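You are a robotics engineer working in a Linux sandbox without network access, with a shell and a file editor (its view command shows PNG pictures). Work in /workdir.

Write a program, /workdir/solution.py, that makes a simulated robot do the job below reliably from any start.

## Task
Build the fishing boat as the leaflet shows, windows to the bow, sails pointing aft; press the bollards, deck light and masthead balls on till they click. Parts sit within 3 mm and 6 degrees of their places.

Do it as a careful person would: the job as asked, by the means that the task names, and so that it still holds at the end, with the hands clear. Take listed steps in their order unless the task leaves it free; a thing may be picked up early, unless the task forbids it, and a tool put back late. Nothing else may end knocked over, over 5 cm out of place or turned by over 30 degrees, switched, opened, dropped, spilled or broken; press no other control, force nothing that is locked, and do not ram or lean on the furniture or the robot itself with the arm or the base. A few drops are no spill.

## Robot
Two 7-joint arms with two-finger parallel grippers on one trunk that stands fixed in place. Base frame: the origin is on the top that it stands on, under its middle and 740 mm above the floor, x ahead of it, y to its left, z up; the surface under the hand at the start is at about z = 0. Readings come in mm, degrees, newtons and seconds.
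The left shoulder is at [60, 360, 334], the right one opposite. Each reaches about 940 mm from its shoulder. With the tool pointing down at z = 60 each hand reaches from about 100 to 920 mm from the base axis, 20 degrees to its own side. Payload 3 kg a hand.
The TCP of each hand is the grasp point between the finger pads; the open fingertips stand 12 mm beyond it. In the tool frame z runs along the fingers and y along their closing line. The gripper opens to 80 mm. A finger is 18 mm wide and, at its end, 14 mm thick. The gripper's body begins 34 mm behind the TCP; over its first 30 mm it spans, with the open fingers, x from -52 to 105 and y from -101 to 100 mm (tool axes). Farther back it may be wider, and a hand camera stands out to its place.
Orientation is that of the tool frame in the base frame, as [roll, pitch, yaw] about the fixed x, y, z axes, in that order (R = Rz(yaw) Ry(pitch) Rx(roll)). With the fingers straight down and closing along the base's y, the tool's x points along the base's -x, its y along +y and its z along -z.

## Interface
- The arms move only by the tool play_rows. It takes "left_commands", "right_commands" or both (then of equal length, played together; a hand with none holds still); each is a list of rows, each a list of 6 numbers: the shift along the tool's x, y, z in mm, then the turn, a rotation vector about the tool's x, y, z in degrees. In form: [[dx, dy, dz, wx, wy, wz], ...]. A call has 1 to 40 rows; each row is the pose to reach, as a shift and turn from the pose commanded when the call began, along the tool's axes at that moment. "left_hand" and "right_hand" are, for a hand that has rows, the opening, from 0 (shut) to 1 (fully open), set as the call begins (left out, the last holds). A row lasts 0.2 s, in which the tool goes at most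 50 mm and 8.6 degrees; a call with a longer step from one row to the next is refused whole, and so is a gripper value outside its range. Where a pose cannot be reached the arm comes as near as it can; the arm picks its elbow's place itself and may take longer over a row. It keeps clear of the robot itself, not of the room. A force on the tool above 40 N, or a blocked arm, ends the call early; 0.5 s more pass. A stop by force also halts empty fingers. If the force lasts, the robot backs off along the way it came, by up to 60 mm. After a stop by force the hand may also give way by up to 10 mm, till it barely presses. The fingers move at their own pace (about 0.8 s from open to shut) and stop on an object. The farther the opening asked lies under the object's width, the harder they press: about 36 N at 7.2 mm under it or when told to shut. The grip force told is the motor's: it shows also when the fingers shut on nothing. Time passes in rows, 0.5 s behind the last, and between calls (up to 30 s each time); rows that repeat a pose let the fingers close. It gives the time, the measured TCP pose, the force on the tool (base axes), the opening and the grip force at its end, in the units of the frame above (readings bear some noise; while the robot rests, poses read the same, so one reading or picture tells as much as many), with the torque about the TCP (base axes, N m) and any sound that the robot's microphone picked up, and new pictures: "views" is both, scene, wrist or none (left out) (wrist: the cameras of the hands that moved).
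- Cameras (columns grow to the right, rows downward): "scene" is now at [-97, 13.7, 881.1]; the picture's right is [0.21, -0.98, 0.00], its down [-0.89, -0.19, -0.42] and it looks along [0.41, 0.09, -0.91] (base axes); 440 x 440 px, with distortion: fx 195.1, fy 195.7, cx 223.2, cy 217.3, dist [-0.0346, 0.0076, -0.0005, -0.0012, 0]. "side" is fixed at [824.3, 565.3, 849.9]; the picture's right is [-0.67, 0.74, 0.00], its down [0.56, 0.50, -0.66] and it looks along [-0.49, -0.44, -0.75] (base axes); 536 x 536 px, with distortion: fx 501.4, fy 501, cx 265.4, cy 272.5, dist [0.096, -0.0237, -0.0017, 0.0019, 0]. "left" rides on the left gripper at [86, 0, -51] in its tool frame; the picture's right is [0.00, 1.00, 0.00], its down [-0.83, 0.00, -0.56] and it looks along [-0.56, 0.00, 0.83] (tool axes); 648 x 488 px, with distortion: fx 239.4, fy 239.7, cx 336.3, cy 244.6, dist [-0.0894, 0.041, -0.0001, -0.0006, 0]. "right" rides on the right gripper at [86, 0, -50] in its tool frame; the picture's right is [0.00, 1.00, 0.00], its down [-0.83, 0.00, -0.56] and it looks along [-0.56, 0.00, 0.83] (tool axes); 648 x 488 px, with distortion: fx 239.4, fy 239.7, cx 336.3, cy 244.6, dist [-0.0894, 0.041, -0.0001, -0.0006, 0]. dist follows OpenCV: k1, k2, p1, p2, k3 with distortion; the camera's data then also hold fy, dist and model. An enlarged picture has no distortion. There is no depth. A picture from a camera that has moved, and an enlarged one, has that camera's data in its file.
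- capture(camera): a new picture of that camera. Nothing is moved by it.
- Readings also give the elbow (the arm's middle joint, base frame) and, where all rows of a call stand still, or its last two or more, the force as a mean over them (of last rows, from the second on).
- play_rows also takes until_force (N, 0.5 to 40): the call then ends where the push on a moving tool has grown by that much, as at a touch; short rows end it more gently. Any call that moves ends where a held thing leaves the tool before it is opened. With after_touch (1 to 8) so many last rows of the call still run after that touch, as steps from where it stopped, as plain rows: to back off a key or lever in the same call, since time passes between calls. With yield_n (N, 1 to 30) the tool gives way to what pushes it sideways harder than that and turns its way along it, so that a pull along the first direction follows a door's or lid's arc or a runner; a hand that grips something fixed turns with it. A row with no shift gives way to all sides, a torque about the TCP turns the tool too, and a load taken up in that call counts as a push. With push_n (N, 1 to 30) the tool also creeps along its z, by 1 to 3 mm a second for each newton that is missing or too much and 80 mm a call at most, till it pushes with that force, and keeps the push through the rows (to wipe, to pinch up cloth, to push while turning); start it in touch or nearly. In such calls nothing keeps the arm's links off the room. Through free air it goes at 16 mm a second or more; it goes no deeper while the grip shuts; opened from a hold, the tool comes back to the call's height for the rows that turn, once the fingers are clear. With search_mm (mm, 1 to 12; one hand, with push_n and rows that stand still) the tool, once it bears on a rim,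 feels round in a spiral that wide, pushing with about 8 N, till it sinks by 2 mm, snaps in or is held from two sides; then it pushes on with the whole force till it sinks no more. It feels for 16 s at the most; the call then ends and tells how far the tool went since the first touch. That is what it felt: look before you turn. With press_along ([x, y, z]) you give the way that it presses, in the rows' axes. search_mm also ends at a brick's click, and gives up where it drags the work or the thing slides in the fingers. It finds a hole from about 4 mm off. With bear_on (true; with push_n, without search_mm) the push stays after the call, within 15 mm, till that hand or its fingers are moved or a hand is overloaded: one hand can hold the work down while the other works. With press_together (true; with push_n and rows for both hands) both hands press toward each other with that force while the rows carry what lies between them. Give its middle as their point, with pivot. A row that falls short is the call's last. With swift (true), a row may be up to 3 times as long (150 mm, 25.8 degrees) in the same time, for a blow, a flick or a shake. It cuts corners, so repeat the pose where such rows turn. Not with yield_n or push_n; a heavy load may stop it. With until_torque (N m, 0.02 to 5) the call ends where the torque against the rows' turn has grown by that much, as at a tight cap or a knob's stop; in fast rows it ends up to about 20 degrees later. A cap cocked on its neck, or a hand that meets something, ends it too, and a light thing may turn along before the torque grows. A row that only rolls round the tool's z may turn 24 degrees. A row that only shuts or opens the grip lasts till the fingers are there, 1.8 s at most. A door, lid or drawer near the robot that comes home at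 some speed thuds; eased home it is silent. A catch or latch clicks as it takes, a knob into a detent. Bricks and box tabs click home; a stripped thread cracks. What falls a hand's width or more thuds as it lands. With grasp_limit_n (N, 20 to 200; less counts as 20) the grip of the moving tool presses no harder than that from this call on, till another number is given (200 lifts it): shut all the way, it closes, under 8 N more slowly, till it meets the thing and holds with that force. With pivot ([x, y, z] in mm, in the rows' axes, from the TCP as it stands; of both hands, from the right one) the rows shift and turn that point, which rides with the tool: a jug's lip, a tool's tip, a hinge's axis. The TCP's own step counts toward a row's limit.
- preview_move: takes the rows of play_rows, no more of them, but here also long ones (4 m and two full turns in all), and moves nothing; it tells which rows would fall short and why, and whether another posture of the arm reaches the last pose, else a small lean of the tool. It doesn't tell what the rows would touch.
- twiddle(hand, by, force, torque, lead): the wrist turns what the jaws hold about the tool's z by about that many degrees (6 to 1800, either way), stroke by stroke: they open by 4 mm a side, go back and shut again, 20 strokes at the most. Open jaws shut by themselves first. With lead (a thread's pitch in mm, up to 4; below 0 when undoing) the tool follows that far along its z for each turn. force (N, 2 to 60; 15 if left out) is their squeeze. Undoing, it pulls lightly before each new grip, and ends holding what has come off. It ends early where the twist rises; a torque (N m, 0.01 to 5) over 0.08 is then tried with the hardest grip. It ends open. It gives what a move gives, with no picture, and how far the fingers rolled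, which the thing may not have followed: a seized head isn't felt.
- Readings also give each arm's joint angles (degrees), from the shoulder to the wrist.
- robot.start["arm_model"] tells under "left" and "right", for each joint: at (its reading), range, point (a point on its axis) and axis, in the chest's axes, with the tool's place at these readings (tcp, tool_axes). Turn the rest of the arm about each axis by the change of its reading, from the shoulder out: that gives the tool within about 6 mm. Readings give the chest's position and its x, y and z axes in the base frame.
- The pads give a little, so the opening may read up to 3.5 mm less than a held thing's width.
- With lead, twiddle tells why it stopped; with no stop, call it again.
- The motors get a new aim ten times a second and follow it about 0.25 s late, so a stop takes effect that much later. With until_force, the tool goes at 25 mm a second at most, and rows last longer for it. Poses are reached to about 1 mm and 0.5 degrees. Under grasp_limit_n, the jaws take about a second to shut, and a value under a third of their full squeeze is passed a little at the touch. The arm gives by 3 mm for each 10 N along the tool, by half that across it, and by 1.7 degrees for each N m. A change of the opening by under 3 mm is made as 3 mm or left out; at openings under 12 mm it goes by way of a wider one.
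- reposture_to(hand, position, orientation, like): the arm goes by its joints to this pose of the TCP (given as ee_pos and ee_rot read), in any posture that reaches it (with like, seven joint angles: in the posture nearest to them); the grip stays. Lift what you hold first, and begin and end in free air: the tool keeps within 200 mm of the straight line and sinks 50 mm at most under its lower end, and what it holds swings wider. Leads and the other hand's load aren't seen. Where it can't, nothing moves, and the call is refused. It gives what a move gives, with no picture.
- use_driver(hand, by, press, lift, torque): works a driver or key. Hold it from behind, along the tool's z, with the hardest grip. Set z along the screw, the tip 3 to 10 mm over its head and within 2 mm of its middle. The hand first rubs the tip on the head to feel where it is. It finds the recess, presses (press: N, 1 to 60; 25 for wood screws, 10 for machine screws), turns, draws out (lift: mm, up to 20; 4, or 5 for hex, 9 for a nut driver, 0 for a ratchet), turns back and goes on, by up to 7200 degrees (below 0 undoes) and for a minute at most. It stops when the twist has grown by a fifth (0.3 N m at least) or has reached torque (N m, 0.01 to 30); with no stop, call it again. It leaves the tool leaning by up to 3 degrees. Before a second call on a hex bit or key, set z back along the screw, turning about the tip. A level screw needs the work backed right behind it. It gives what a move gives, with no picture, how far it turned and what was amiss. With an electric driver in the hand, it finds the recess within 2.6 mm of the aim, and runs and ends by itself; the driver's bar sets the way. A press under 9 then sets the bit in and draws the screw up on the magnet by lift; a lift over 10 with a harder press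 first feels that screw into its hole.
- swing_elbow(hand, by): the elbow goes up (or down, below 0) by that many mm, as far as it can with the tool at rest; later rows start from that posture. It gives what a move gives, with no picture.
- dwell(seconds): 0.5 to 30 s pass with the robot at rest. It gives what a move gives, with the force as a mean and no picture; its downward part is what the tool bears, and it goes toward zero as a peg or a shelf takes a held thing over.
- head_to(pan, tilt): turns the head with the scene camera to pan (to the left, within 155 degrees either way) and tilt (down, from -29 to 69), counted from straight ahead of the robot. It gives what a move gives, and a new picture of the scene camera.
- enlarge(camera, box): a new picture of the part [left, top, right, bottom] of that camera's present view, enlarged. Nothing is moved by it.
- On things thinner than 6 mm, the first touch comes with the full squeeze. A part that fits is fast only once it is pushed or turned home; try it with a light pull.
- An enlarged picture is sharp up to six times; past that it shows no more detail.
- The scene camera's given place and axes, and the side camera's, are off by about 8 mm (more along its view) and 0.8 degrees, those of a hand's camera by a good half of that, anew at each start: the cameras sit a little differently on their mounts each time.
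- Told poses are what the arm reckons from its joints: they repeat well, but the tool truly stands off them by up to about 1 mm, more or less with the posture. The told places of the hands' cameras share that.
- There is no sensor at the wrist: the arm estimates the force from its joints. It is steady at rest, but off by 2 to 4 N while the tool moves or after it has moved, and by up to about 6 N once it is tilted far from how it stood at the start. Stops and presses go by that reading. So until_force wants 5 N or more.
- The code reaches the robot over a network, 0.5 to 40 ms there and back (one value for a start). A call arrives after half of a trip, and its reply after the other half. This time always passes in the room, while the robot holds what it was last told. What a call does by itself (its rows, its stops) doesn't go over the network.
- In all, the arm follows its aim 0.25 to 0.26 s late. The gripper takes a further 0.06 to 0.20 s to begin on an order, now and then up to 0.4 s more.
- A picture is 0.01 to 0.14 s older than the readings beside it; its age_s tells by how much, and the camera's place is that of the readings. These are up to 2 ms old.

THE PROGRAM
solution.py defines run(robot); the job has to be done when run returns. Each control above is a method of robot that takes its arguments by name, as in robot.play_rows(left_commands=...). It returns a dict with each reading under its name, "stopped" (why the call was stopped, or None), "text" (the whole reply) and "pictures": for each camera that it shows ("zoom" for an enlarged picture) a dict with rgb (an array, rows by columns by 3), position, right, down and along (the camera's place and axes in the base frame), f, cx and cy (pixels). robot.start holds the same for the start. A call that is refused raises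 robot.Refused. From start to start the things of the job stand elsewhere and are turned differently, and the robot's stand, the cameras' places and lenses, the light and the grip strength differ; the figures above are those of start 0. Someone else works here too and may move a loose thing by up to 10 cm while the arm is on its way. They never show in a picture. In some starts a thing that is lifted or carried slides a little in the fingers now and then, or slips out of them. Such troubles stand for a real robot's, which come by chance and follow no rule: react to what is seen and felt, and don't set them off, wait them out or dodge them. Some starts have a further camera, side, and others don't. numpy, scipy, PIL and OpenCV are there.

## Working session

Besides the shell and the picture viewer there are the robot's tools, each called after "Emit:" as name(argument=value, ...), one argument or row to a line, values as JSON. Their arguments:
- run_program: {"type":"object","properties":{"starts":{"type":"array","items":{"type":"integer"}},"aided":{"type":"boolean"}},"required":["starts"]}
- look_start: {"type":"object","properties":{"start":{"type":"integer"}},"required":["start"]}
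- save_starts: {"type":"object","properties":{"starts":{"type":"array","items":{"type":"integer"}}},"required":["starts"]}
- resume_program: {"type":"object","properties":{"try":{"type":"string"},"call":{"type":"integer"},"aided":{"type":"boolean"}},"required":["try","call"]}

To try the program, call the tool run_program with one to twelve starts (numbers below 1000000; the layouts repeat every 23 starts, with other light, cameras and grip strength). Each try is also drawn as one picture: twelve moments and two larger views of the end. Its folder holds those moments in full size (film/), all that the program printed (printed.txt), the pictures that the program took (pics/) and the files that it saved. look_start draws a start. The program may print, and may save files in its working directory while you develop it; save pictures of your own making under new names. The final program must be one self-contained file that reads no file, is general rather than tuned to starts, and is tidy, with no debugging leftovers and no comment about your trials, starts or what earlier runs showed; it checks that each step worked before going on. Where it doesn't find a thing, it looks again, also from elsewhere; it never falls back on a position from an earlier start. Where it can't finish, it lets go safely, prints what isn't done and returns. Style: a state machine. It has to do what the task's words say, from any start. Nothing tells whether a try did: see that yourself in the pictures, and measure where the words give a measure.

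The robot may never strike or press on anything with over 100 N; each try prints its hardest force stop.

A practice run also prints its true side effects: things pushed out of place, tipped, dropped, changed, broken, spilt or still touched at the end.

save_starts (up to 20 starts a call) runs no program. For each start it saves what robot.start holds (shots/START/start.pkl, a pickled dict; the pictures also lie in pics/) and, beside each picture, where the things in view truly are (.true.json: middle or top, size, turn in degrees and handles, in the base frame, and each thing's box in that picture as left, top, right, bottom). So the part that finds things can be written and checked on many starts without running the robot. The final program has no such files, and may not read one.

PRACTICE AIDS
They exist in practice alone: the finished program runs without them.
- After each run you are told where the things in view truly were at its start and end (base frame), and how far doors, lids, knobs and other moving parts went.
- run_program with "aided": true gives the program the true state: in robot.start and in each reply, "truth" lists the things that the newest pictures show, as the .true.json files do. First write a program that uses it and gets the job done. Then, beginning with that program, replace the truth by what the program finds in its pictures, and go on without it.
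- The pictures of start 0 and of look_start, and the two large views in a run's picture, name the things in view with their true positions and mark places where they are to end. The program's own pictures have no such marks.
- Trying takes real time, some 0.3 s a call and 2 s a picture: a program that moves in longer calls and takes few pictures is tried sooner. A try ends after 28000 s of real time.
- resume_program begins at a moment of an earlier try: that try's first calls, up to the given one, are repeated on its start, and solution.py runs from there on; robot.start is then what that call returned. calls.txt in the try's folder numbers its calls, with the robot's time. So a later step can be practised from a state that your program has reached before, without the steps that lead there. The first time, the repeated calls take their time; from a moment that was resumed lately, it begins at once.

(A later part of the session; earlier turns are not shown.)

```bash
cd /workdir && sed -n '/^class Sighting/,/^class Scout/p' src/i_scout.py | head -150; sed -n '/^def fit/,$p' src/c_vision.py | head -120
```

```text
class Sighting:
    """A pose found in a picture, with how well the colours (cover) and the edges (share) agree."""

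    kind: Kind
    pose: np.ndarray
    cover: float
    share: float

    @property
    def score(self):
        return self.cover + self.share

    @property
    def credible(self):
        return self.cover > 0.4 and self.share > 0.3 and self.score > 0.95


def settle(view, kind, matches, tries=3):
    """Fits the edges for the best few colour matches that differ in their turn; the best Sighting."""
    sightings, taken = [], []
    for cover, pose in matches:
        if cover < max(0.25, matches[0][0] - 0.2) or len(taken) == tries:
            break
        if all(np.linalg.norm(spin_of(inverse(other) @ pose)) > 25 for other in taken):
            taken.append(pose)
            upright_round = not kind.period and lean_of(pose) % 180 < 1
            spread = np.multiply(ON_TABLE, [1, 1, 1, 1, 1, not upright_round])
            pose, share = refine([view], kind.shape, pose, spread, about=kind.shape.middle)
            sightings.append(Sighting(kind, pose, cover, share))
    return max(sightings, key=lambda sighting: sighting.score, default=Sighting(kind, matches[0][1], 0.0, 0.0))


def ringed(view, sighting):
    """How much of what the picture shows close round a sighting is bare table."""
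    shape, middle = sighting.kind.shape, carry(sighting.pose, sighting.kind.shape.middle)
    rim = view.ground(view.project(carry(sighting.pose, shape.corners)), middle[2]) - middle
    ways = circle(1, 0, count=48)
    ring = middle + ways * ((rim @ ways.T).max(0)[:, None] + 3)
    ring = ring[view.shows(ring, view.screens, 3)]
    return (view.sample(view.mask("table"), ring).sum() + 1) / (len(ring) + 2)


def coverage(views, kind, pose):
    """How much of what the pictures would show of a part in that pose has its colours."""
    points, coloured = carry(pose, kind.shape.surface(2.5)), []
    for view in views:
        coloured += list(view.sample(view.mask(*kind.colours), points[view.shows(points, view.screens, 0.5)]))
    return sum(coloured) / (len(coloured) + 5)


def facing(views, kind, pose):
    """Above 0 where the pictures show a part's tokens as in that pose, below 0 where they show it end for end."""
    vote, ways = 0.0, ((pose, 1), (kind.flipped(pose), -1))
    for view, (middle, normal), (placed, way) in itertools.product(views, kind.tokens, ways):
        points = carry(placed, middle + np.cross(normal, grid(*[(-1.3, 1.3)] * 3)))
        frontal = max(unit(view.eye - points[0]) @ placed[:3, :3] @ normal - 0.15, 0)
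        walled = view.sample(view.mask(kind.colours[0]), points)
        vote += way * frontal * np.mean(view.shows(points, view.screens, 1) * (1 - 2 * walled))
    return vote


def leaning(view, kind, pose):
    """How a mast, or what it carries, leans in its play; it stands about at that pose."""
    turns = grid(span(2, 1), span(2, 1), span(4 * kind.swivels, 2))
    shifts = grid(span(2.5, 0.5), span(2.5, 0.5), [0.0])
    away = np.hypot(np.linalg.norm(turns * [1, 1, 0.4], axis=1)[:, None], np.linalg.norm(shifts, axis=1))
    poses = [pose @ frame(rotation=spin(turn)) for turn in turns]
    return search(view, kind.shape, poses, shifts, 1 / (1 + 0.03 * away))


def either_way(view, sighting, lying):
    """Fits a small round part by its edges alone, and both ways round if it lies; the better Sighting."""
    shape, middle = sighting.kind.shape, carry(sighting.pose, sighting.kind.shape.middle)
    found = []
    for yaws in (span(87, 6), span(87, 6) + 180) if lying else ([0],):
        poses = [frame(middle, yaw) @ frame(-middle) @ sighting.pose for yaw in yaws]
        pose = search(view, shape, poses, grid(span(6, 0.4), span(6, 0.4), [0.0]))
        pose, share = refine([view], shape, pose, (3, 3, 0, 0, 0, 4 * lying), (5, 3, 2, 2), shape.middle)
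        found.append(Sighting(sighting.kind, pose, sighting.cover, share))
    return max(found, key=lambda way: way.share * edge_count(view, shape, way.pose) ** 0.25)


def examine(view, kind, point, reach, rests, floor=0.0):
    """The best Sighting of a part that lies on that floor in one of the rests, its middle seen about at the point."""
    best, pixel = None, view.project(point)
    for rest, period in rests:
        at = [*view.ground(pixel, floor + carry(rest, kind.shape.middle)[2])[:2], floor]
        poses = [frame(at, yaw) @ rest for yaw in np.arange(0, period or 1, 6 if kind.shape.radius < 55 else 3)]
        sighting = settle(view, kind, sweep(view, kind.shape, kind.colours, poses, reach), 4)
        if not kind.period and kind.shape.radius < 20 and sighting.cover > 0.4:
            sighting = either_way(view, sighting, period > 0)
        if best is None or sighting.score > best.score + 0.12:
            best = sighting
        if best.score > 1.7:
            break
    return best


class Scout:
def fit(pairs, relatives, spread, widths=(8, 5, 3, 2, 2), start=None):
    """Adjusts parameters until shapes lie on the pictures' edges.

    pairs: (view, shape); relatives(x): each shape's pose in its camera's axes; spread: how far from zero each
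    parameter is expected. Returns the parameters and the share of edge points that were found in place.
    """
    spread = np.asarray(spread, float)
    x = np.zeros(len(spread)) if start is None else np.array(start, float)
    share = 0.0
    for width in widths:
        sights = [Sight(view, shape, relative) for (view, shape), relative in zip(pairs, relatives(x))]
        used = [k for k, sight in enumerate(sights) if len(sight.points)]
        if sum(len(sight.points) for sight in sights) < 12:
            return x, 0.0
        offset, clear = (np.concatenate(c) for c in zip(*(sights[k].edges(width) for k in used)))

        def moved(y):
            poses = relatives(y)
            return np.concatenate([np.sum((sights[k].at(poses[k]) - sights[k].pixels) * sights[k].normals, 1)
                                   for k in used])

        slope = np.stack([moved(x + step) / 0.01 for step in 0.01 * np.eye(len(x))], 1)
        change = np.zeros(len(x))
        for _ in range(5):
            miss = offset - slope @ change
            weight = 0.05 * clear / (1 + (miss / (0.4 * width)) ** 2) ** 2
            change = np.linalg.solve((slope.T * weight) @ slope + np.diag(spread ** -2),
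                                     (slope.T * weight) @ offset - x / spread ** 2)
        x = x + change
        share = float(np.mean((np.abs(offset - slope @ change) < 1.3) * clear))
    return x, share


def refine(views, shape, pose, spread, widths=(8, 5, 3, 2, 2), about=(0, 0, 0)):
    """Fits a shape's pose to the views; spread: shift along, and turn about, the base axes at `about`."""
    pivot = frame(carry(pose, about))

    def moved(x):
        return pivot @ nudge(x) @ inverse(pivot) @ pose

    x, share = fit([(view, shape) for view in views],
                   lambda y: [inverse(view.pose) @ moved(y) for view in views],
                   np.maximum(spread, 1e-3), widths)
    return moved(x), share
```

```bash
cd /workdir && sed -n '117,210p' src/c_vision.py; sed -n '406,442p;470,529p' src/i_scout.py
```

```text
class Sight:
    """The visible edge points of a shape in one view. `relative` is the shape's pose in the camera's axes."""

    def __init__(self, view, shape, relative, limit=1200):
        eye = inverse(relative)[:3, 3]
        chosen = shape.outline(eye)
        seen = carry(relative, shape.points[chosen])
        chosen = chosen[(seen[:, 2] > 20) & view.within(view.pixels(seen), 4)]
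        chosen = chosen[::1 + len(chosen) // limit]
        chosen = chosen[~shape.hides(eye, shape.points[chosen])]
        placed = carry(view.pose @ relative, shape.points[chosen])
        self.view = view
        self.chosen = chosen[~screened(view.eye, placed, view.robot + view.screens, 0.4)]
        self.points = shape.points[self.chosen]
        self.pixels = self.at(relative)
        along = unit(view.pixels(carry(relative, self.points + 0.1 * shape.tangents[self.chosen])) - self.pixels)
        self.normals = along[:, ::-1] * [1, -1]

    def at(self, relative):
        return self.view.pixels(carry(relative, self.points))

    def edges(self, width):
        """For each point: how far along its normal the best edge lies, and how clear that edge is (0 to 1)."""
        offsets = span(width + 1, 0.5)
        probes = self.pixels[:, None] + offsets[:, None] * self.normals[:, None]
        strength = self.view.contrast(probes, self.normals, 1.0)
        left, mid, right = strength[:, :-2], strength[:, 1:-1], strength[:, 2:]
        clear = mid ** 2 / (mid ** 2 + FAINT_EDGE ** 2) * ((mid > left) & (mid >= right))
        best = np.argmax(clear * np.sqrt(np.sqrt(mid)) * np.exp(-(offsets[1:-1] / width) ** 2), 1)
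        left, mid, right, clear = (a[np.arange(len(best)), best] for a in (left, mid, right, clear))
        between = np.clip(0.25 * (left - right) / np.minimum(left - 2 * mid + right, -1e-9), -0.5, 0.5)
        return offsets[1:-1][best] + between, clear


def edge_count(view, shape, pose):
    """How many edge points the picture would show of a shape in that pose."""
    return len(Sight(view, shape, inverse(view.pose) @ pose).points)


def sweep(view, shape, colours, poses, reach, allowed=None):
    """Slides each pose over the table to where its silhouette has the colours and its surroundings have not.

    allowed(points) tells which points count. Returns (score, pose) for each, the best first; 1 is a perfect match.
    """
    cell = min(shape.radius / 22, (shape.high - shape.low).min() / 6)
    middle = carry(poses[0], shape.middle)

    def cast(points):
        """Along the rays to the level of the middle, in cells from it."""
        rays = points.reshape(-1, 3) - view.eye
        return (view.eye + rays * (middle[2] - view.eye[2]) / np.minimum(rays[:, 2:], -1) - middle)[:, :2] / cell

    half = min(int(max(np.abs(cast(carry(pose, shape.corners))).max() for pose in poses)) + 6, 120)
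    far = math.ceil(reach / cell)
    steps = span(half + far, 1) * cell
    points = middle + grid(steps, steps, [0.0])
    coloured = view.sample(view.mask(*colours), points) & (allowed(points) if allowed else True)
    coloured[coloured] = view.shows(points[coloured], view.screens)
    image = coloured.reshape(len(steps), -1)
    found = []
    for pose in poses:
        inside = np.zeros((2 * half + 1, 2 * half + 1), np.uint8)
        for rings in shape.solids:
            corners = np.round(8 * (cast(carry(pose, rings))[:, ::-1] + half)).astype(np.int32)
            cv2.fillConvexPoly(inside, cv2.convexHull(corners), 1, shift=3)
        around = cv2.dilate(inside, cv2.getStructuringElement(cv2.MORPH_ELLIPSE, (9, 9))) - inside
        template = inside / max(inside.sum(), 1) - around / max(around.sum(), 1)
        scores = cv2.matchTemplate(image.astype(np.float32), template.astype(np.float32), cv2.TM_CCORR)
        best = np.array(np.unravel_index(scores.argmax(), scores.shape))
        found.append((float(scores.max()), shifted(pose, [*((best - far) * cell), 0])))
    return sorted(found, key=lambda match: -match[0])


def nearness(shifts, rate):
    """Odds for a search that fall with the length of each shift."""
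    return 1 / (1 + rate * np.linalg.norm(shifts, axis=1))


def search(view, shape, poses, shifts, odds=1.0):
    """The pose, out of `poses` each moved by each of `shifts`, whose edges match the picture best.

    odds: by how much to weigh the match of each pose (rows) and shift (columns).
    """
    scores, to_camera = np.zeros((len(poses), len(shifts))), inverse(view.pose)
    for k, pose in enumerate(poses):
        sight = Sight(view, shape, to_camera @ pose, 400)
        points = carry(to_camera @ pose, sight.points)[:, None]
        for some in np.array_split(np.arange(len(shifts)), 1 + len(shifts) // 600) if len(points) >= 10 else ():
            strength = view.contrast(view.pixels(points + shifts[some] @ to_camera[:3, :3].T), sight.normals, 2.0)
            scores[k, some] = (strength / (strength + 3 * FAINT_EDGE)).sum(0) / (len(points) + 10)
    best, shift = np.unravel_index(np.argmax((scores + 1e-6) * odds), scores.shape)
    return shifted(poses[best], shifts[shift]) if scores.any() else poses[len(poses) // 2]


    def close_view(self, hand, part, margin=8.0):
        """An enlarged picture of a part, with everything else as screens."""
        view = hand.look(carry(part.pose, part.shape.corners), margin)
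        view.screens = self.world.screens([part, *self.world.clutter])
        return view

    def find_again(self, hand, part):
        """Measures a part from close by; returns the view, or None, forgetting its place, if it isn't there."""
        view = self.close_view(hand, part, 16)
        if part.parent is None:
            lowest = carry(part.pose, part.shape.corners)[:, 2].min()
            rests = sorted(self.rests(part.kind), key=lambda rest: rest[0][2, :3] @ part.pose[2, :3] < 0.7)
            sighting = examine(view, part.kind, carry(part.pose, part.shape.middle), 12, rests,
                               min((0.0, RACK_TOP, DECK), key=lambda floor: abs(floor - lowest)))
            pose, found = self.faced([view], part, sighting.pose), sighting.credible
        else:
            yaws = span(24 if part.kind.period else 0, 3)
            pose = search(view, part.shape, [part.pose @ frame(yaw=yaw) for yaw in yaws],
                          grid(span(4, 0.5), span(4, 0.5), [0.0]), 1 / (1 + 0.01 * np.sqrt(np.abs(yaws))[:, None]))
            pose, share = refine([view], part.shape, pose, (1, 1, 0.3, 1, 1, 3 if part.kind.period else 0))
            found = share > 0.35
        if not found:
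            part.local = part.parent = None
            return None
        part.put(pose, part.parent)
        return view

    @staticmethod
    def triangulate(views, part, pose):
        """A part's pose, height included, from views at several distances; None if the last shows it gone."""
        turn = 3 if part.kind.period or lean_of(pose) > 45 else 0
        lean = 0.05 if part.parent is None else 1.0
        pose, _ = refine(views, part.shape, pose, (1.5, 1.5, 1, lean, lean, turn), (8, 5, 3, 2, 2), part.shape.middle)
        hidden = edge_count(views[-1], part.shape, pose) < 30
        share = refine(views[-1:], part.shape, pose, (0.7, 0.7, 0.7, 0, 0, 0), (8, 4, 2))[1]
        return pose if hidden or share > 0.25 else None

    def measure_seat(self, hand, step, wide):
        """The pose in which the held part will sit, from the hull or from the part that is to carry it."""
        world = self.world
        view = hand.look(carry(world.hull.pose, np.add(step.seat, step.slide * UP)), 0.6 * step.kind.shape.radius + 20)
        things, boat = world.laden(world.hull)
        wide.screens = view.screens = world.screens(things)
        hull, _ = refine([wide], boat, world.hull.pose, (2, 2, 1, 0.1, 0.1, 1), (3, 2, 2), step.seat)
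        shifts = grid(span(5, 0.5), span(5, 0.5), [0.0])
        hull = search(view, boat, [hull], shifts, nearness(shifts, 0.05))
        view.screens = world.screens([world.hull])
        world.hull.put(refine([view], HULL.shape, hull, (0.3, 0.3, 0, 0, 0, 0), (4, 3, 2))[0])
        if step.on:
            carrier = world.parts[step.on]
            carrier.local = frame(step.on.seat, yaw_of(carrier.local))
            if step.kind is BALL:
                self.measure_lean(view, step.on)
            wide.screens = view.screens = world.screens([carrier])
            spread = (0.5, 0.5, 0.3, 0.1, 0.1, 2) if carrier.kind.period else (0.2, 0.2, 0.1, 0.7, 0.7, 0)
            carrier.put(refine([wide, view], carrier.shape, carrier.pose, spread, (10, 7, 5, 3, 2, 2))[0], world.hull)
        return world.seat(step)

    def measure_lean(self, view, mast):
        """Finds how far its sail's weight has pulled a mast aft, in the play of the socket."""
        world, rigging = self.world, next(step for step in STEPS if step.on is mast and step.racked)
        bottom, canvas = rigging.seat[2] - mast.seat[2], world.parts[rigging]
        shape = rigged_mast_shape(bottom, bottom + canvas.shape.high[2])
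        view.screens = world.screens([world.parts[mast], canvas])
        leans = grid(span(2.25, 0.75), span(2.25, 0.75), [0.0])
        poses = [world.hull.pose @ frame(mast.seat, rotation=spin(lean - [0, RAKE, 0])) for lean in leans]
        pose = search(view, shape, poses, grid(span(0.8, 0.4), span(0.8, 0.4), [0.0]), nearness(leans, 0.04)[:, None])
        pose, _ = refine([view], shape, pose, (0.3, 0.3, 0.1, 0.5, 0.5, 0), (5, 3, 2))
        world.parts[mast].put(pose, world.hull)
        canvas.put(pose @ frame(bottom * UP, yaw_of(canvas.local)), world.hull)

    def measure_fitted(self, views, step, seat):
        """Fits a part to the pictures: in that seat, unless it clearly stands proud, turned or tipped."""
        part, kind, shape = self.world.parts[step], step.kind, step.kind.shape
        seat = aligned(kind, seat, part.pose)
        yaws, heights = span(180 if kind.period == 360 else 0, 3), np.arange(0, min(step.slide, 25) + 2, 0.5)
        odds = 1 / (1 + np.hypot(0.01 * heights, np.minimum(0.004 * np.abs(yaws), 0.05)[:, None]))
        turned = [seat @ frame(yaw=yaw) @ frame(rotation=spin([0, -RAKE * kind.swivels, 0])) for yaw in yaws]
        poses = [search(views[-1], shape, turned, np.zeros((1, 3)), odds[:, :1]) if kind.swivels else seat,
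                 search(views[-1], shape, turned, np.outer(heights, UP), odds)]
        if step.racked or kind is BALL:
            poses = [leaning(views[-1], kind, pose) for pose in poses]
        for axis in () if kind.pegged else circle(1, 0, count=4):
            tipped = [frame(rotation=spin(axis * lean)) for lean in range(7, 21, 2)]
            tipped = [seat @ shifted(pose, -carry(pose, shape.corners)[:, 2].min() * UP) for pose in tipped]
            poses.append(search(views[-1], shape, tipped, np.outer(span(4, 0.5), seat[:3, :3] @ np.cross(axis, UP))))
        sightings = []
        for pose in [part.pose] * (len(views) - 1) + poses:
            pose, _ = refine(views, shape, pose, (0.4, 0.4, 0.5, 0.4, 0.4, 2 if kind.period else 0))
            shares = [refine([view], shape, pose, (0.4, 0.4, 0.2, 0, 0, 0), (4, 2))[1] for view in views]
            shown = [edge_count(view, shape, pose) + 1e-3 for view in views]
            sightings.append(Sighting(kind, pose, coverage(views, kind, pose), np.average(shares, weights=shown)))
        best = sightings[np.argmax([sighting.score + 0.15 * (k < len(views)) for k, sighting in enumerate(sightings)])]
        part.put(self.faced(views, part, best.pose), part.parent)
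        return best
```

```bash
cd /workdir && cat src/h_hand.py
```

```text
# ---------------------------------------------------------------- moving and looking

NARROWEST_VIEW = 36.0       # the radius that an enlarged picture covers at least
STANDSTILL = [[0.0] * 6]
PRESS_STEP = 1.4            # adds about 3 N against something hard


class Trouble(Exception):
    """Something did not go as planned."""


class Blocked(Trouble):
    """A move could not be planned, was refused, or did not arrive."""


class Slipped(Trouble):
    """The held part has left the fingers, or twisted between them."""


class Hand:
    """One arm with its gripper and camera. Every reply of the robot keeps the world's postures up to date."""

    def __init__(self, robot, world, arm):
        self.robot, self.world, self.arm, self.name = robot, world, arm, arm.name
        self.correction = np.eye(4)     # from the camera's pose as told to its true one
        self.green = TABLE_GREEN        # the table's colour in its latest pictures
        self.load = None                # the part held
        self.grip = None                # the tool's pose in that part's axes
        self.first_grip = None          # the same, before the part could sag or slide
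        self.held_width = 0.0           # the opening just after it was gripped
        self.clicked = False            # whether a click was heard since
        self.way_out = -np.inf          # while the fingers are among things: the height to go straight back to
        self.lean = 0.0                 # how far from upright that way is
        self.idle_force = np.zeros(3)   # what the force reads with nothing touched
        self.note(robot.start)
        self.mount = inverse(self.pose) @ View(robot.start["pictures"][self.name]).told
        self.lens = robot.start["pictures"][self.name]

    def note(self, reply):
        self.force = np.array(reply[f"{self.name}_ft_force"], float)
        self.clicked |= any(word in str(reply.get("heard")) for word in ("snap", "click"))
        turn = Rotation.from_euler("xyz", reply[f"{self.name}_ee_rot"], degrees=True)
        self.stand(frame(reply[f"{self.name}_ee_pos"], rotation=turn.as_matrix()))
        self.world.postures[self.arm] = np.array(reply[f"{self.name}_joint angles"], float)
        self.world.openings[self.arm] = float(reply[f"{self.name}_grip_width"])
        if self.load and self.opening < self.held_width - 3.5:
            raise Slipped(f"a part slipped in the {self.name} hand")
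        return reply

    def stand(self, pose):
        self.pose = pose
        if self.load:
            self.load.put(pose @ inverse(self.grip))

    @property
    def opening(self):
        return self.world.openings[self.arm]

    def call(self, control, **arguments):
        try:
            return getattr(self.robot, control)(**arguments)
        except self.robot.Refused as refusal:
            raise Blocked(str(refusal)) from refusal

    def spheres(self):
        """The arm with what it holds."""
        points = carry(inverse(self.grip), self.load.shape.surface(16)) if self.load else []
        held = np.array([(TOOL, point, 1, 0, 5, 0) for point in points], SPHERE)
        return np.concatenate([self.arm.opened(self.opening), held])

    def stands_at(self, posture):
        return np.abs(posture - self.world.postures[self.arm]).max() < 5 and gap(self.pose, self.arm.tool(posture)) < 2

    def travel(self, posture):
        """Goes to a posture along a route that keeps clear of the world, and by another where the robot refuses."""
        if self.stands_at(posture):
            return
        for _ in range(4):
            route = Router(self.world, self.arm, posture, self.spheres(), [self.load]).find()
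            if route is None:
                break
            if all(self.swing(goal) for goal in route):
                return
        raise Blocked(f"no free way for the {self.name} arm")

    def swing(self, goal):
        """Goes straight in the joints, by stages; tells whether the robot took them all."""
        start = self.world.postures[self.arm]
        line = np.linspace(start, goal, 2 + int(np.abs(goal - start)[:6].max() / 12.5))[1:]
        while len(line):
            stages = dict.fromkeys(min(stage, len(line) - 1) for stage in (3, 1, 5))
            taken = next((stage for stage in stages if self.reposture(line[stage])), None)
            if taken is None and not self.creep(line[0]):
                self.world.refused[self.arm].append(line[0])
                return False
            line = line[(taken or 0) + 1:]
        return True

    def creep(self, q):
        """Follows the tool's path to a posture near by in rows, which may come closer to the robot's own body."""
        start = self.world.postures[self.arm]
        count = 1 + int(np.abs(q - start) @ np.maximum(LEVERS / 30, 0.125))
        rows = [six_of(inverse(self.arm.tool(start)) @ self.arm.tool(stop)).tolist()
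                for stop in np.linspace(start, q, min(count, 40) + 1)[1:]]
        self.play(rows, until_force=15)
        return gap(self.pose, self.arm.tool(q)) < 4

    def reposture(self, q):
        """Goes to a posture near by; tells whether the robot took it."""
        pose, before = self.arm.tool(q), self.world.postures[self.arm]
        orientation = Rotation.from_matrix(pose[:3, :3]).as_euler("xyz", degrees=True)
        try:
            reply = self.robot.reposture_to(hand=self.name, position=pose[:3, 3].tolist(),
                                            orientation=orientation.tolist(), like=q.tolist())
        except self.robot.Refused:
            return False
        self.world.trails[self.arm] = [*self.world.trails[self.arm][-5:], before]
        self.note(reply)
        if gap(self.pose, pose) > 8:
            self.world.refused[self.arm].append(q)
            raise Blocked(f"the {self.name} arm stopped on its way: {reply['stopped']}")
        return True

    def rows(self, goal, step):
        way = inverse(self.pose) @ goal
        whole = np.r_[way[:3, 3], spin_of(way)]
        count = math.ceil(max(np.linalg.norm(whole[:3]) / step, np.linalg.norm(whole[3:]) / 6, 1))
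        return np.linspace(0, whole, min(count, 40) + 1)[1:].tolist()

    def play(self, rows, opening=None, **options):
        options[f"{self.name}_commands"] = rows
        if opening is not None:
            options[f"{self.name}_hand"] = float(np.clip(opening / 80, 0, 1))
        return self.note(self.call("play_rows", **options))

    def glide(self, goal, step=20.0, opening=None, **options):
        """Goes in a straight line, `step` mm a row; tells whether it arrived."""
        stopped = self.play(self.rows(goal, step), opening, **options)["stopped"]
        return gap(self.pose, goal) < (2 if stopped else 5)

    def grope(self, goal, step, force):
        """Glides till it arrives or gets no farther, since a light force also shows now and then in free air."""
        for _ in range(4):
            start = self.pose
            if self.glide(goal, step, until_force=force) or gap(start, self.pose) < 2:
                break

    def dive(self, lean=0.0):
        """Notes from where it is going down among things."""
        self.way_out, self.lean = self.pose[2, 3], lean

    def grasp(self, part, pose, hold):
        """Shuts the fingers on a part that lies at that pose; tells whether they hold something of its width."""
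        astray = six_of(inverse(pose @ hold["stance"]) @ self.pose)
        self.play(STANDSTILL, 0)
        if not -4.5 < self.opening - hold["width"] < 3:
            return False
        self.grip = self.first_grip = hold["grip"] @ nudge(astray * [1, 0, 1, 0, 1, 0])
        self.load, self.held_width, self.clicked = part, self.opening, False
        self.stand(self.pose)
        return True

    def still_holds(self):
        """Lets the fingers shut after a slip; tells whether the part has only twisted between them."""
        self.held_width = 0.0
        self.play(STANDSTILL, 0)
        self.held_width = self.opening
        return self.opening > 1.2

    def release(self, opening):
        self.load = None
        self.play(STANDSTILL, opening)

    def let_go(self, opening, pose, parent=None):
        """Leaves the held part at that pose, and goes straight up to the height that it came from."""
        self.load.put(pose, parent)
        self.release(opening)
        self.withdraw()

    def withdraw(self, **options):
        """Goes straight up out from among things; tells whether it got there."""
        rise = self.way_out - self.pose[2, 3]
        free = rise < 1 or self.glide(raised(self.pose, rise, self.lean), 12, **options)
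        self.way_out = -np.inf
        return free

    def tare(self):
        """Notes what the force reads after a free move downwards."""
        self.idle_force = self.force

    def jog(self, shift):
        """Moves the aim by a shift in the base frame; tells whether the robot stopped, and gave way, instead."""
        return self.play([[*(shift @ self.pose[:3, :3]), 0.0, 0.0, 0.0]])["stopped"]

    def press(self, force, travel):
        """Pushes down by small steps till it hears a click, reaches that force or has sunk that far; then eases off.

        It gives way to the sideways force that comes from the arm's bending.
        """
        start = aim = self.pose[2, 3]
        for _ in range(26):
            push = self.force - self.idle_force
            if self.clicked or push[2] > force or start - self.pose[2, 3] > travel:
                break
            if self.jog([*(0.15 * push[:2]), -PRESS_STEP]):
                return
            aim -= PRESS_STEP
        self.jog(0.8 * max(self.pose[2, 3] - aim, 0) * UP)

    def look(self, points=None, margin=0.0):
        """A picture: the camera's whole view, or the part of it that shows base-frame points with a margin."""
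        if points is None:
            picture = self.call("capture", camera=self.name)["pictures"][self.name]
        else:
            whole, points = View(self.lens), np.atleast_2d(points)
            whole.pose = self.pose @ self.mount @ self.correction
            ways = circle(1, 0, count=4) @ whole.pose[:3, :3].T
            pixels = whole.project(np.r_[(points[:, None] + margin * ways).reshape(-1, 3),
                                         points.mean(0) + NARROWEST_VIEW * ways])
            size = whole.size * np.clip(np.max(np.ptp(pixels, axis=0) / whole.size), 1 / 6, 1)
            corner = np.clip((pixels.min(0) + pixels.max(0) - size) / 2, 0, whole.size - size)
            box = np.r_[corner, corner + size].round().astype(int).tolist()
            picture = self.call("enlarge", camera=self.name, box=box)["pictures"]["zoom"]
        view = View(picture, self.correction)
        view.tool = view.told @ inverse(self.mount)
        view.robot = [self.world.beads(self.arm, False), self.world.beads(self.world.other(self.arm)),
                      (PALM, view.tool), *((FINGER, view.tool @ pose) for pose in finger_poses(self.opening))]
        self.stand(view.tool)
        return view.balance(self.green)
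```

```bash
cd /workdir && grep -l "measure_grip" dev/*.py; cat src/d_kit.py | sed -n '1,212p'
```

```text
dev/_all.py
dev/fz.py
dev/grips.py
dev/mg.py
dev/r5.py
dev/stops.py
dev/t_mg.py
dev/t_mg2.py
dev/tail.py
dev/tg.py

# ---------------------------------------------------------------- the kit, and the leaflet's steps
# A part's own axes: z up from its underside, x towards the bow once it is fitted.

DECK = 62.0
DECK_WIDTHS = [(-180.8, 41.2), (-160, 44.9), (-140, 48.05), (-120, 50.55), (-100, 52.65), (-80, 54.3), (-60, 55.4),
               (-40, 56.1), (-20, 56.45), (0, 56.5), (20, 56.2), (40, 55.2), (60, 53.35), (80, 50.3), (100, 45.5),
               (120, 38.75), (140, 29.8), (160, 18.1), (170, 11.2), (182.6, 1.5)]
DECK_EDGE = np.array(DECK_WIDTHS + [(x, -y) for x, y in DECK_WIDTHS[::-1]])
RAIL_EDGE = DECK_EDGE * [1.009, 1.0] + np.sign(DECK_EDGE) * [0.0, 1.8]
WINCH_PEG, FORE_SOCKET, HOLD = 140.6, 102.6, 31.6                           # places along the hull
SQUARE_POST, ROUND_POST, AFT_SOCKET, STERN_PEGS = -43, -90, -135.6, -164.6
RACK_TOP = 12.0
# The turns in which a part can rest on a table.
STANDS, UPENDED, LIES, ON_STERN = (0, 0, 0), (180, 0, 0), (0, 90, 0), (0, -90, 0)
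ON_PORT, ON_STARBOARD, ON_LEECH = (-90, 0, 0), (90, 0, 0), (0, -119, 0)
BOX_WAYS = (STANDS, LIES, UPENDED, ON_PORT)


def peg(radius, bottom, top, x=0.0, y=0.0):
    return lathe([(radius, bottom), (radius, top - 0.9), (radius - 0.9, top)], x, y)


def hull_shape():
    solids = [lathe([(10.5, DECK), (10.5, 85)], FORE_SOCKET), lathe([(10.5, DECK), (10.5, 97)], AFT_SOCKET),
              peg(4, DECK, 80, WINCH_PEG), peg(4, DECK, 120, ROUND_POST), block(8, 8, DECK, 126, SQUARE_POST),
              peg(2.95, 126, 136, SQUARE_POST), peg(3, DECK, 71, STERN_PEGS, 26), peg(3, DECK, 71, STERN_PEGS, -26),
              block(79.6, 54, DECK, 69.5, HOLD)]
    marks = [circle(5.4, 85, FORE_SOCKET), circle(5.4, 97, AFT_SOCKET), prism(DECK_EDGE, 0, DECK)[1],
             prism(RAIL_EDGE, 0, DECK)[1], *(rectangle(34.4, 46.5, 69.5, HOLD + x) for x in (19, -19))]
    return Shape(solids, marks, [prism(RAIL_EDGE, 0, DECK), block(230, 110, 0, 10)])


def rack_shape():
    sockets = [lathe([(11, RACK_TOP), (11, 37)], x, 35) for x in (75, -75)]
    pegs = [lathe([(4.5, RACK_TOP), (4.5, 62)], x, -35) for x in (75, -40)]
    return Shape([block(210, 119.4, 0, RACK_TOP - 0.6), *sockets], plain=pegs, step=2)


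def wheelhouse_shape():
    sides = [rectangle(15.6, 13, y, 9, 20)[:, [0, 2, 1]] for y in (23, -23)]
    front = [rectangle(11.5, 13, 20, y, 20)[:, [2, 0, 1]] for y in (-13.6, 0, 13.6)]
    return Shape([block(40, 46, 0, 32)], [rectangle(8.9, 8.9, 32), *sides, *front])


def rigged_mast_shape(bottom, top):
    """A mast's head over the sleeve of a sail, which reaches from `bottom` to `top`."""
    return Shape([lathe([(8, bottom), (8, top)]), peg(5, top, 130), peg(2.9, 130, 139.6)], [circle(6.3, top)], step=0.5)


@dataclass
class Side:
    """Where the pads can bear on a part."""

    axes: np.ndarray        # y runs across the part
    width: float
    length: float           # along x; 0 if it is round
    heights: tuple          # the range along z in which the pads find a hold
    holds: tuple            # the heights at which to grip it, the best first
    bite: float = 4.5       # how much of that range the pads have to cover
    swing: float = 0.0      # how far they turn a sail by its cloth as they shut


@dataclass(eq=False)
class Kind:
    """What parts of one make share."""

    shape: Shape
    colours: tuple = ()             # its main colour first
    period: float = 0.0             # a turn that leaves it looking the same; 0: it is round
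    widths: tuple = ()              # between the fingers along its y and its x; just one if they grip it by a round
    holds: tuple = ()               # heights at which to grip it, the best first
    grippable: tuple = (0, 0)       # the heights between which the pads find a hold
    skews: tuple = (0,)             # by how much the fingers may be turned round it
    clicks: bool = False
    pegged: bool = True             # a peg or socket keeps it upright on the boat
    ways: tuple = (STANDS, LIES, UPENDED)   # how it can rest on a table, the likeliest first
    edgewise: tuple = ()            # further sides, to take it by when it lies flat
    flip: tuple = ()                # the turn about its middle that swaps its ends, if their outlines are alike
    tokens: tuple = ()              # spots of another colour that tell those ends apart: (middle, outward normal)

    @property
    def swivels(self):
        """Whether it can turn on its peg and in the fingers, although it matters how it is turned."""
        return self.period > 0 and len(self.widths) == 1

    def flipped(self, pose):
        return pose @ frame(self.shape.middle, rotation=spin(self.flip)) @ frame(-self.shape.middle)

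    def sides(self):
        (width, length), height = (*self.widths, 0)[:2], self.shape.high[2]
        sides = [*(Side(frame(yaw=skew), width, length, self.grippable, self.holds, swing=skew - np.clip(skew, -33, 33))
                   for skew in self.skews),
                 Side(frame(yaw=90), length, width, self.grippable, self.holds),
                 Side(frame(height / 2 * UP, rotation=spin(ON_STARBOARD)), height, 0, (-2.5, 2.5), (2.5,))]
        return tuple(side for side in sides if 0 < side.width <= 72)

    def rests(self):
        """For each of its ways, once it has settled: (pose with its middle over the origin, period)."""
        rests = []
        for way in self.ways:
            poses = [frame(rotation=spin([0, slope, 0]) @ spin(way)) @ frame(-self.shape.middle)
                     for slope in span(20 * (way != STANDS), 0.5)]
            poses = [shifted(pose, -carry(pose, self.shape.corners)[:, 2].min() * UP) for pose in poses]
            rests.append((min(poses, key=lambda pose: carry(pose, self.shape.middle)[2]),
                          self.period if way in (STANDS, UPENDED) else 360))
        return rests


def lamp(colour):
    return Kind(Shape([lathe([(6.45, 0), (6.45, 12.9), (3.75, 16.8), (3.2, 17)])], [circle(3.6, 0)], step=0.6),
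                (colour,), widths=(13,), holds=(10.5,), grippable=(0, 12))


def sail(colour, height, foot, head, holds):
    web = plate([(-7, 6), (-foot, 7), head, (-7, height - 2)], -1.5, 1.5)
    x, z = head
    by_head = Side(frame([(8 + x) / 2, 0, 0], 90), 8 - x, 0, (z - 5, z + 5), (z,), bite=10)
    return Kind(Shape([lathe([(8, 0), (8, height)]), web], [circle(6.3, height)]), (colour,), 360, (16,), holds,
                (0, height), (0, 22, -22, 45, -45, 58, -58), ways=(ON_PORT, ON_STARBOARD, ON_LEECH),
                edgewise=(by_head,))


def fish_load(colour):
    corner = circle(1.8, 0, count=12)[:4, :2] + [14.1, 20]
    outline = np.concatenate([corner, corner[::-1] * [-1, 1], -corner, corner[::-1] * [1, -1]])
    return Kind(Shape([prism(outline, 0, 24)], [rectangle(28.6, 40.3, 24)]), (colour, "white"), 180,
                (44, 32), (19, 22), (0, 24), pegged=False, ways=BOX_WAYS,
                flip=UPENDED, tokens=[((x, 0, 20), UP) for x in (-9, 0, 9)])


HULL = Kind(hull_shape(), ("wood", "white", "black"), 360)
RACK = Kind(rack_shape(), ("wood", "white"), 360)
LEAFLET = Kind(Shape([plate([(0, 0), (153, 262), (156, 260), (4, 0)], -213, 213)],
                     plain=[plate([(4, 0), (156, 260), (200, 0)], -213, 213)], step=4, grain=6), ("white",), 360)
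WINCH = Kind(Shape([lathe([(11, 0), (11, 3)]), lathe([(10.9, 3), (10.9, 19)]), lathe([(11, 19), (11, 22)])],
                   [circle(5.15, 22)]), ("moss", "wood", "black"),
             widths=(22,), holds=(13, 16), grippable=(0, 22), ways=(STANDS, LIES), flip=UPENDED)
BOLLARD = Kind(Shape([lathe([(6.35, 0), (6, 11)]), lathe([(5.65, 2), (7.55, 15.5), (5.9, 17), (1.2, 18.2)])],
                     [circle(3.95, 0)], step=0.6),
               ("black",), widths=(15,), holds=(11, 13), grippable=(0, 16), clicks=True)
DECKHOUSE = Kind(Shape([block(89.6, 53.6, 0, 26)], [rectangle(9, 9, 26, x) for x in (23.5, -23.5)]), ("white",),
                 180, (54, 90), (20, 25), (0, 26), ways=BOX_WAYS, flip=UPENDED)
SMOKESTACK = Kind(Shape([lathe([(12.4, 0), (12.4, 46)]), lathe([(12.6, 27.4), (12.6, 37.6)])], [circle(4.8, 46)]),
                  ("black", "white"), widths=(25,), holds=(34, 40), grippable=(0, 46))
WHEELHOUSE = Kind(wheelhouse_shape(), ("gold", "black"), 360, (46, 40), (22, 28), (0, 32),
                  ways=(*BOX_WAYS, ON_STARBOARD, ON_STERN), flip=(0, 0, 180),
                  tokens=(*(((20, y, 20), (1, 0, 0)) for y in (-13.6, 0, 13.6)),
                          *(((9, 23 * side, 20), (0, side, 0)) for side in (1, -1))))
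ROOF = Kind(Shape([block(45.4, 57.4, 0, 7.8), *(peg(2.6, 7.8, 15, 0, y) for y in (20.5, -20.5))],
                  [rectangle(8.9, 8.9, 7.8)]), ("red",), 180, (58, 46), (9,), (0, 8), ways=(STANDS, UPENDED),
            flip=UPENDED, tokens=[((0, y, 14), UP) for y in (20.5, -20.5)])
DECK_LIGHT = Kind(Shape([lathe([(7.5, 0), (7.9, 1.5), (7.9, 14.9), (6.8, 17), (5.3, 19), (2.3, 20.2)])],
                        [circle(3.95, 0)], step=0.6),
                  ("gold",), widths=(16,), holds=(11, 13), grippable=(0, 15), clicks=True, ways=(LIES, STANDS))
MAST = Kind(Shape([peg(5, 18.2, 130), peg(2.9, 130, 139.6)], plain=[lathe([(5, 0), (5, 18.2)])]),
            ("wood", "black"), widths=(10,), holds=(112, 122), grippable=(0, 130), ways=(LIES, STANDS),
            flip=UPENDED, tokens=[(5 * way + 14 * UP, way) for way in circle(1, 0, count=4)])
COLLAR = Kind(Shape([peg(9.6, 0, 15.8)], [circle(6.3, 15.8)], step=0.6), ("gold", "black"),
              widths=(19,), holds=(10,), grippable=(0, 16), ways=(STANDS, LIES), flip=UPENDED)
ORANGE_SAIL = sail("orange", 85, 78, (-43, 71), (76, 82))
WHITE_SAIL = sail("white", 72, 56, (-31, 59.5), (66, 72))
BALL = Kind(Shape([lathe([(7.4, 0), (7.4, 10.4), (5.6, 14.2), (2.9, 15.9), (1, 16.6)])], [circle(3.95, 0)], step=0.6),
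            ("blue",), widths=(15,), holds=(10,), grippable=(0, 12), clicks=True)


@dataclass(eq=False)
class Step:
    """A part and its seat on the hull."""

    name: str
    kind: Kind
    seat: tuple                     # (x, y, z) of the part's underside, in the hull's axes
    slide: float                    # how far above its seat it meets the peg or socket
    racked: tuple = None            # where on the rack it is kept, for those that are
    on: "Step" = None               # the part that it is set on, if that is not the hull
    early: tuple = (0,)             # how far above its seat it may be let go, to slide down by itself


CABIN_ROOF = Step("cabin roof", ROOF, (SQUARE_POST, 0, 120), 16)
FORE_MAST = Step("fore mast", MAST, (FORE_SOCKET, 0, DECK), 23, (75, 35, RACK_TOP))
AFT_MAST = Step("aft mast", MAST, (AFT_SOCKET, 0, DECK), 35, (-75, 35, RACK_TOP))
STEPS = [
    Step("winch drum", WINCH, (WINCH_PEG, 0, DECK), 18),
    Step("port bollard", BOLLARD, (STERN_PEGS, 26, DECK), 9),
    Step("starboard bollard", BOLLARD, (STERN_PEGS, -26, DECK), 9),
    Step("orange fish load", fish_load("orange"), (HOLD + 19, 0, DECK), 7.5),
    Step("teal fish load", fish_load("teal"), (HOLD - 19, 0, DECK), 7.5),
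    Step("deckhouse", DECKHOUSE, ((SQUARE_POST + ROUND_POST) / 2, 0, DECK), 74),
    Step("smokestack", SMOKESTACK, (ROUND_POST, 0, 88), 32),
    Step("wheelhouse", WHEELHOUSE, (SQUARE_POST, 0, 88), 48),
    CABIN_ROOF,
    Step("deck light", DECK_LIGHT, (SQUARE_POST, 0, 128), 8),
    Step("red side lamp", lamp("red"), (SQUARE_POST, 20.5, 128), 7, on=CABIN_ROOF),
    Step("green side lamp", lamp("green"), (SQUARE_POST, -20.5, 128), 7, on=CABIN_ROOF),
    FORE_MAST,
    AFT_MAST,
    Step("mast collar", COLLAR, (FORE_SOCKET, 0, 85), 117, on=FORE_MAST, early=(0, 15, 30, 45, 60, 75)),
    Step("orange sail", ORANGE_SAIL, (FORE_SOCKET, 0, 101), 101, (75, -35, RACK_TOP), FORE_MAST),
    Step("white sail", WHITE_SAIL, (AFT_SOCKET, 0, 97), 105, (-40, -35, RACK_TOP), AFT_MAST, (0, 3, 6, 10)),
    Step("fore masthead ball", BALL, (FORE_SOCKET, 0, 192), 10, on=FORE_MAST),
    Step("aft masthead ball", BALL, (AFT_SOCKET, 0, 192), 10, on=AFT_MAST),
]


@functools.cache
def boat_shape(steps):
    """The hull with the parts of those steps in their seats."""
    pieces = [(HULL.shape, 0), *((step.kind.shape, step.seat) for step in steps)]
    return Shape(*([points + seat for shape, seat in pieces for points in shape.makeup[k]] for k in range(3)))
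```

```bash
cd /workdir && python3 - <<'E'
import sys; sys.path.insert(0,'dev')
from ed import *
sub('i_scout.py','''        fits, moved = [], search(view, shape, poses, slides @ pads[:3, :3].T, odds)
        for pose, widths in (before, (4, 3, 2)), (moved, (6, 4, 3, 2)):
            x, share = fit([(view, shape)], lambda y: [inverse(view.pose) @ pads @ nudge(y) @ inverse(pads) @ pose],
                           spread, widths)
            fits.append((pads @ nudge(x) @ inverse(pads) @ pose, share))
        pose, share = fits[1] if fits[1][1] > max(fits[0][1] + 0.08, 0.4) else fits[0]
        hand.grip = inverse(pose) @ view.tool
''','''        guesses = [before, search(view, shape, poses, slides @ pads[:3, :3].T, odds)]
        if size == 1:
            sags = np.arange(-10, carry(before, shape.corners)[:, 2].max() - pads[2, 3] + 8)
            guesses.append(search(view, shape, [shifted(guesses[1], -sag * UP) for sag in sags], np.zeros((1, 3))))
        needed = 0.0
        for pose, widths in zip(guesses, ((4, 3, 2), (6, 4, 3, 2), (4, 3, 2))):
            x, share = fit([(view, shape)], lambda y: [inverse(view.pose) @ pads @ nudge(y) @ inverse(pads) @ pose],
                           spread, widths)
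            if share >= needed:
                hand.grip, needed = inverse(pads @ nudge(x) @ inverse(pads) @ pose) @ view.tool, max(share + 0.08, 0.4)
''')
E
cat > dev/n13.py <<'E'
# n13.py RUNS : measure_grip regression against the truth, large parts
exec(open('/workdir/dev/ev.py').read())
import time
NAMES={'mast':'mast','sail':'sail','deckhouse':'deckhouse'}
errs=collections.defaultdict(list)
for run in runs(*A):
    seen=collections.Counter()
    for e in looks(run):
        if 'measure_grip' not in e['caller']: continue
        d=e['hands'][e['by']]
        key=next((k for k in NAMES if d['load'] and d['load'].endswith(k)),None)
        if not key: continue
        seen[d['load']]+=1
        if seen[d['load']]>4: continue
        b,h,v=stage(e); part=h.load
        h.stand(v.tool); P0=part.pose.copy()
        h.look=lambda *a,**k:v
        t0=time.time(); Scout.measure_grip(b.scout,h,'bear_down' in e['caller']); dt=time.time()-t0
        tr=[t for t in truth_at(run,e['call']) if t['name'].endswith(key)]
        if not tr: continue
        mid=lambda P:carry(P,part.shape.middle)
        t=min(tr,key=lambda t:np.linalg.norm(np.array(t['centre'])-mid(part.pose)))
        e0,e1=mid(P0)[2]-t['centre'][2],mid(part.pose)[2]-t['centre'][2]
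        errs[key].append(e1)
        if abs(e1)>1.8 or abs(e0-e1)>2: _print(run,e['call'],d['load'],'z err before %.1f after %.1f'%(e0,e1),'%.1fs'%dt)
for k,v in errs.items(): _print(k,len(v),np.round([np.median(v),np.std(v),np.min(v),np.max(v)],1))
E
python3 build.py dev/tail.py dev/opt.py && time python3 dev/n13.py 35 2>&1 | tail -40
```

```text
Traceback (most recent call last):
  File "/workdir/dev/n13.py", line 18, in <module>
    t0=time.time(); Scout.measure_grip(b.scout,h,'bear_down' in e['caller']); dt=time.time()-t0
                    ~~~~~~~~~~~~~~~~~~^^^^^^^^^^^^^^^^^^^^^^^^^^^^^^^^^^^^^^
TypeError: _m() takes 2 positional arguments but 3 were given
real	0m1.326s
user	0m1.405s
sys	0m0.123s
```

```bash
cd /workdir && sed -i "s/h,'bear_down' in e\['caller'\])/h,pressed='bear_down' in e['caller'])/" dev/n13.py && time python3 dev/n13.py 35 2>&1 | tail -40
```

```text
35_21 448 aft mast z err before 18.3 after 0.1 1.6s
35_21 452 aft mast z err before 19.0 after 2.0 1.6s
35_21 462 aft mast z err before 18.6 after 0.6 1.6s
35_21 467 aft mast z err before 18.7 after 1.0 1.8s
35_73 275 deckhouse z err before 3.4 after 3.4 0.8s
35_86 239 deckhouse z err before 3.5 after 0.1 1.0s
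35_86 560 white sail z err before -0.1 after -4.3 1.1s
35_86 562 white sail z err before -4.7 after -4.6 1.1s
35_9 438 fore mast z err before 14.3 after -10.8 1.7s
35_9 440 fore mast z err before 7.4 after 0.2 1.7s
35_96 685 orange sail z err before 1.4 after 3.2 1.9s
35_96 690 orange sail z err before 4.0 after -0.3 1.7s
deckhouse 30 [ 0.1  0.7 -0.5  3.4]
mast 59 [  0.2   1.5 -10.8   2. ]
sail 54 [ 0.1  1.1 -4.6  3.2]
real	3m38.966s
user	3m43.084s
sys	0m3.743s
```

```bash
cd /workdir && cat > dev/n14.py <<'E'
# n14.py RUN:call ... : measure_grip result drawn
exec(open('/workdir/dev/ev.py').read())
ims=[]
for a in A:
    run,c=a.split(':'); e=at(run,int(c))
    b,h,v=stage(e); part=h.load; h.stand(v.tool); h.look=lambda *a,**k:v
    Scout.measure_grip(b.scout,h,pressed='bear_down' in e['caller'])
    ims.append(crop(v,part.shape,[part.pose],480,a,grow=.7))
sheet(ims,min(len(ims),3)); _print(LOG.getvalue()[-900:])
E
python3 dev/n14.py 35_9:438 35_86:560 35_96:685
```

```text
[0]   measure_grip: [-0.6, 0.1, -25.0, 0.1, 0.2, -0.0] share 0.51 0.61 part (275.51 -7.15 87.44 | yaw 91.7 lean 0.3) 2.5s
[0]   measure_grip: [-1.9, -0.1, -4.5, 0.1, 0.5, -1.7] share 0.61 0.60 part (223.08 218.14 201.42 | yaw -87.8 lean 0.7) 1.7s
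[0]   measure_grip: [0.9, 0.1, 2.0, 0.1, 0.3, 2.9] share 0.52 0.49 part (198.65 -80.57 227.73 | yaw -100.5 lean 0.1) 1.8s
```

View /workdir/v/a.png

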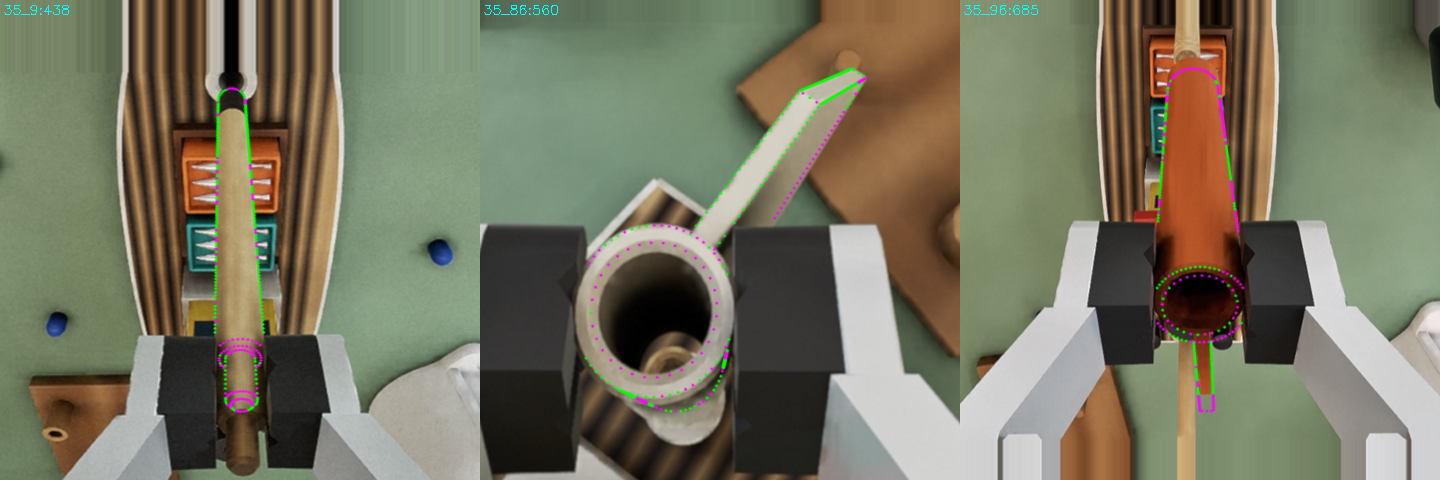

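```bash
cd /workdir && cat > dev/n15.py <<'E'
exec(open('/workdir/dev/ev.py').read())
for a in A:
    run,c=a.split(':'); e=at(run,int(c))
    b,h,v=stage(e); part=h.load; h.stand(v.tool); v.screens=b.world.screens([part,*b.world.clutter]); P=part.pose; out=[]; o2=[]
    tc=inverse(v.pose)
    for sag in range(0,32):
        pose=shifted(P,-sag*UP); s=Sight(v,part.shape,tc@pose,400)
        st=v.contrast(s.pixels[:,None],s.normals,2.0); out.append(int(100*(st/(st+3*FAINT_EDGE)).sum()/(len(st)+10)))
        o2.append(int(100*refine([v],part.shape,pose,(.4,.4,.4,.5,.5,0),(4,3,2))[1]))
    _print(a,out); _print(' '*len(a),o2)
E
python3 dev/n15.py 35_9:438 35_21:448 35_21:452 35_21:427
```

```text
35_9:438 [32, 33, 35, 34, 34, 34, 36, 39, 40, 41, 43, 43, 45, 45, 47, 43, 42, 43, 42, 41, 43, 43, 43, 44, 45, 46, 46, 44, 43, 43, 44, 45]
         [43, 45, 47, 48, 47, 48, 47, 50, 51, 52, 56, 59, 61, 60, 62, 56, 57, 59, 55, 55, 58, 58, 58, 60, 57, 60, 59, 57, 58, 58, 57, 57]
35_21:448 [36, 36, 37, 38, 39, 39, 40, 43, 42, 41, 41, 42, 42, 44, 46, 48, 50, 54, 54, 52, 48, 46, 47, 47, 47, 48, 49, 49, 50, 51, 49, 49]
          [49, 50, 51, 51, 53, 53, 54, 57, 58, 57, 58, 58, 58, 60, 61, 63, 69, 74, 74, 67, 66, 64, 64, 64, 64, 67, 65, 66, 65, 65, 64, 62]
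35_21:452 [34, 35, 36, 37, 38, 38, 39, 42, 41, 39, 40, 40, 41, 43, 44, 46, 47, 52, 50, 47, 45, 44, 44, 44, 44, 46, 46, 47, 48, 49, 46, 46]
          [49, 49, 50, 52, 52, 52, 54, 56, 58, 58, 59, 58, 59, 60, 61, 62, 68, 73, 71, 63, 63, 64, 64, 63, 63, 65, 64, 66, 62, 62, 64, 62]
35_21:427 [55, 50, 47, 46, 46, 45, 44, 47, 48, 49, 49, 51, 48, 47, 48, 49, 50, 51, 51, 51, 52, 54, 54, 53, 53, 53, 54, 53, 52, 52, 51, 51]
          [72, 66, 62, 60, 59, 57, 58, 61, 60, 60, 58, 59, 57, 55, 57, 57, 59, 60, 57, 57, 58, 56, 60, 63, 62, 62, 63, 62, 61, 61, 60, 59]
```

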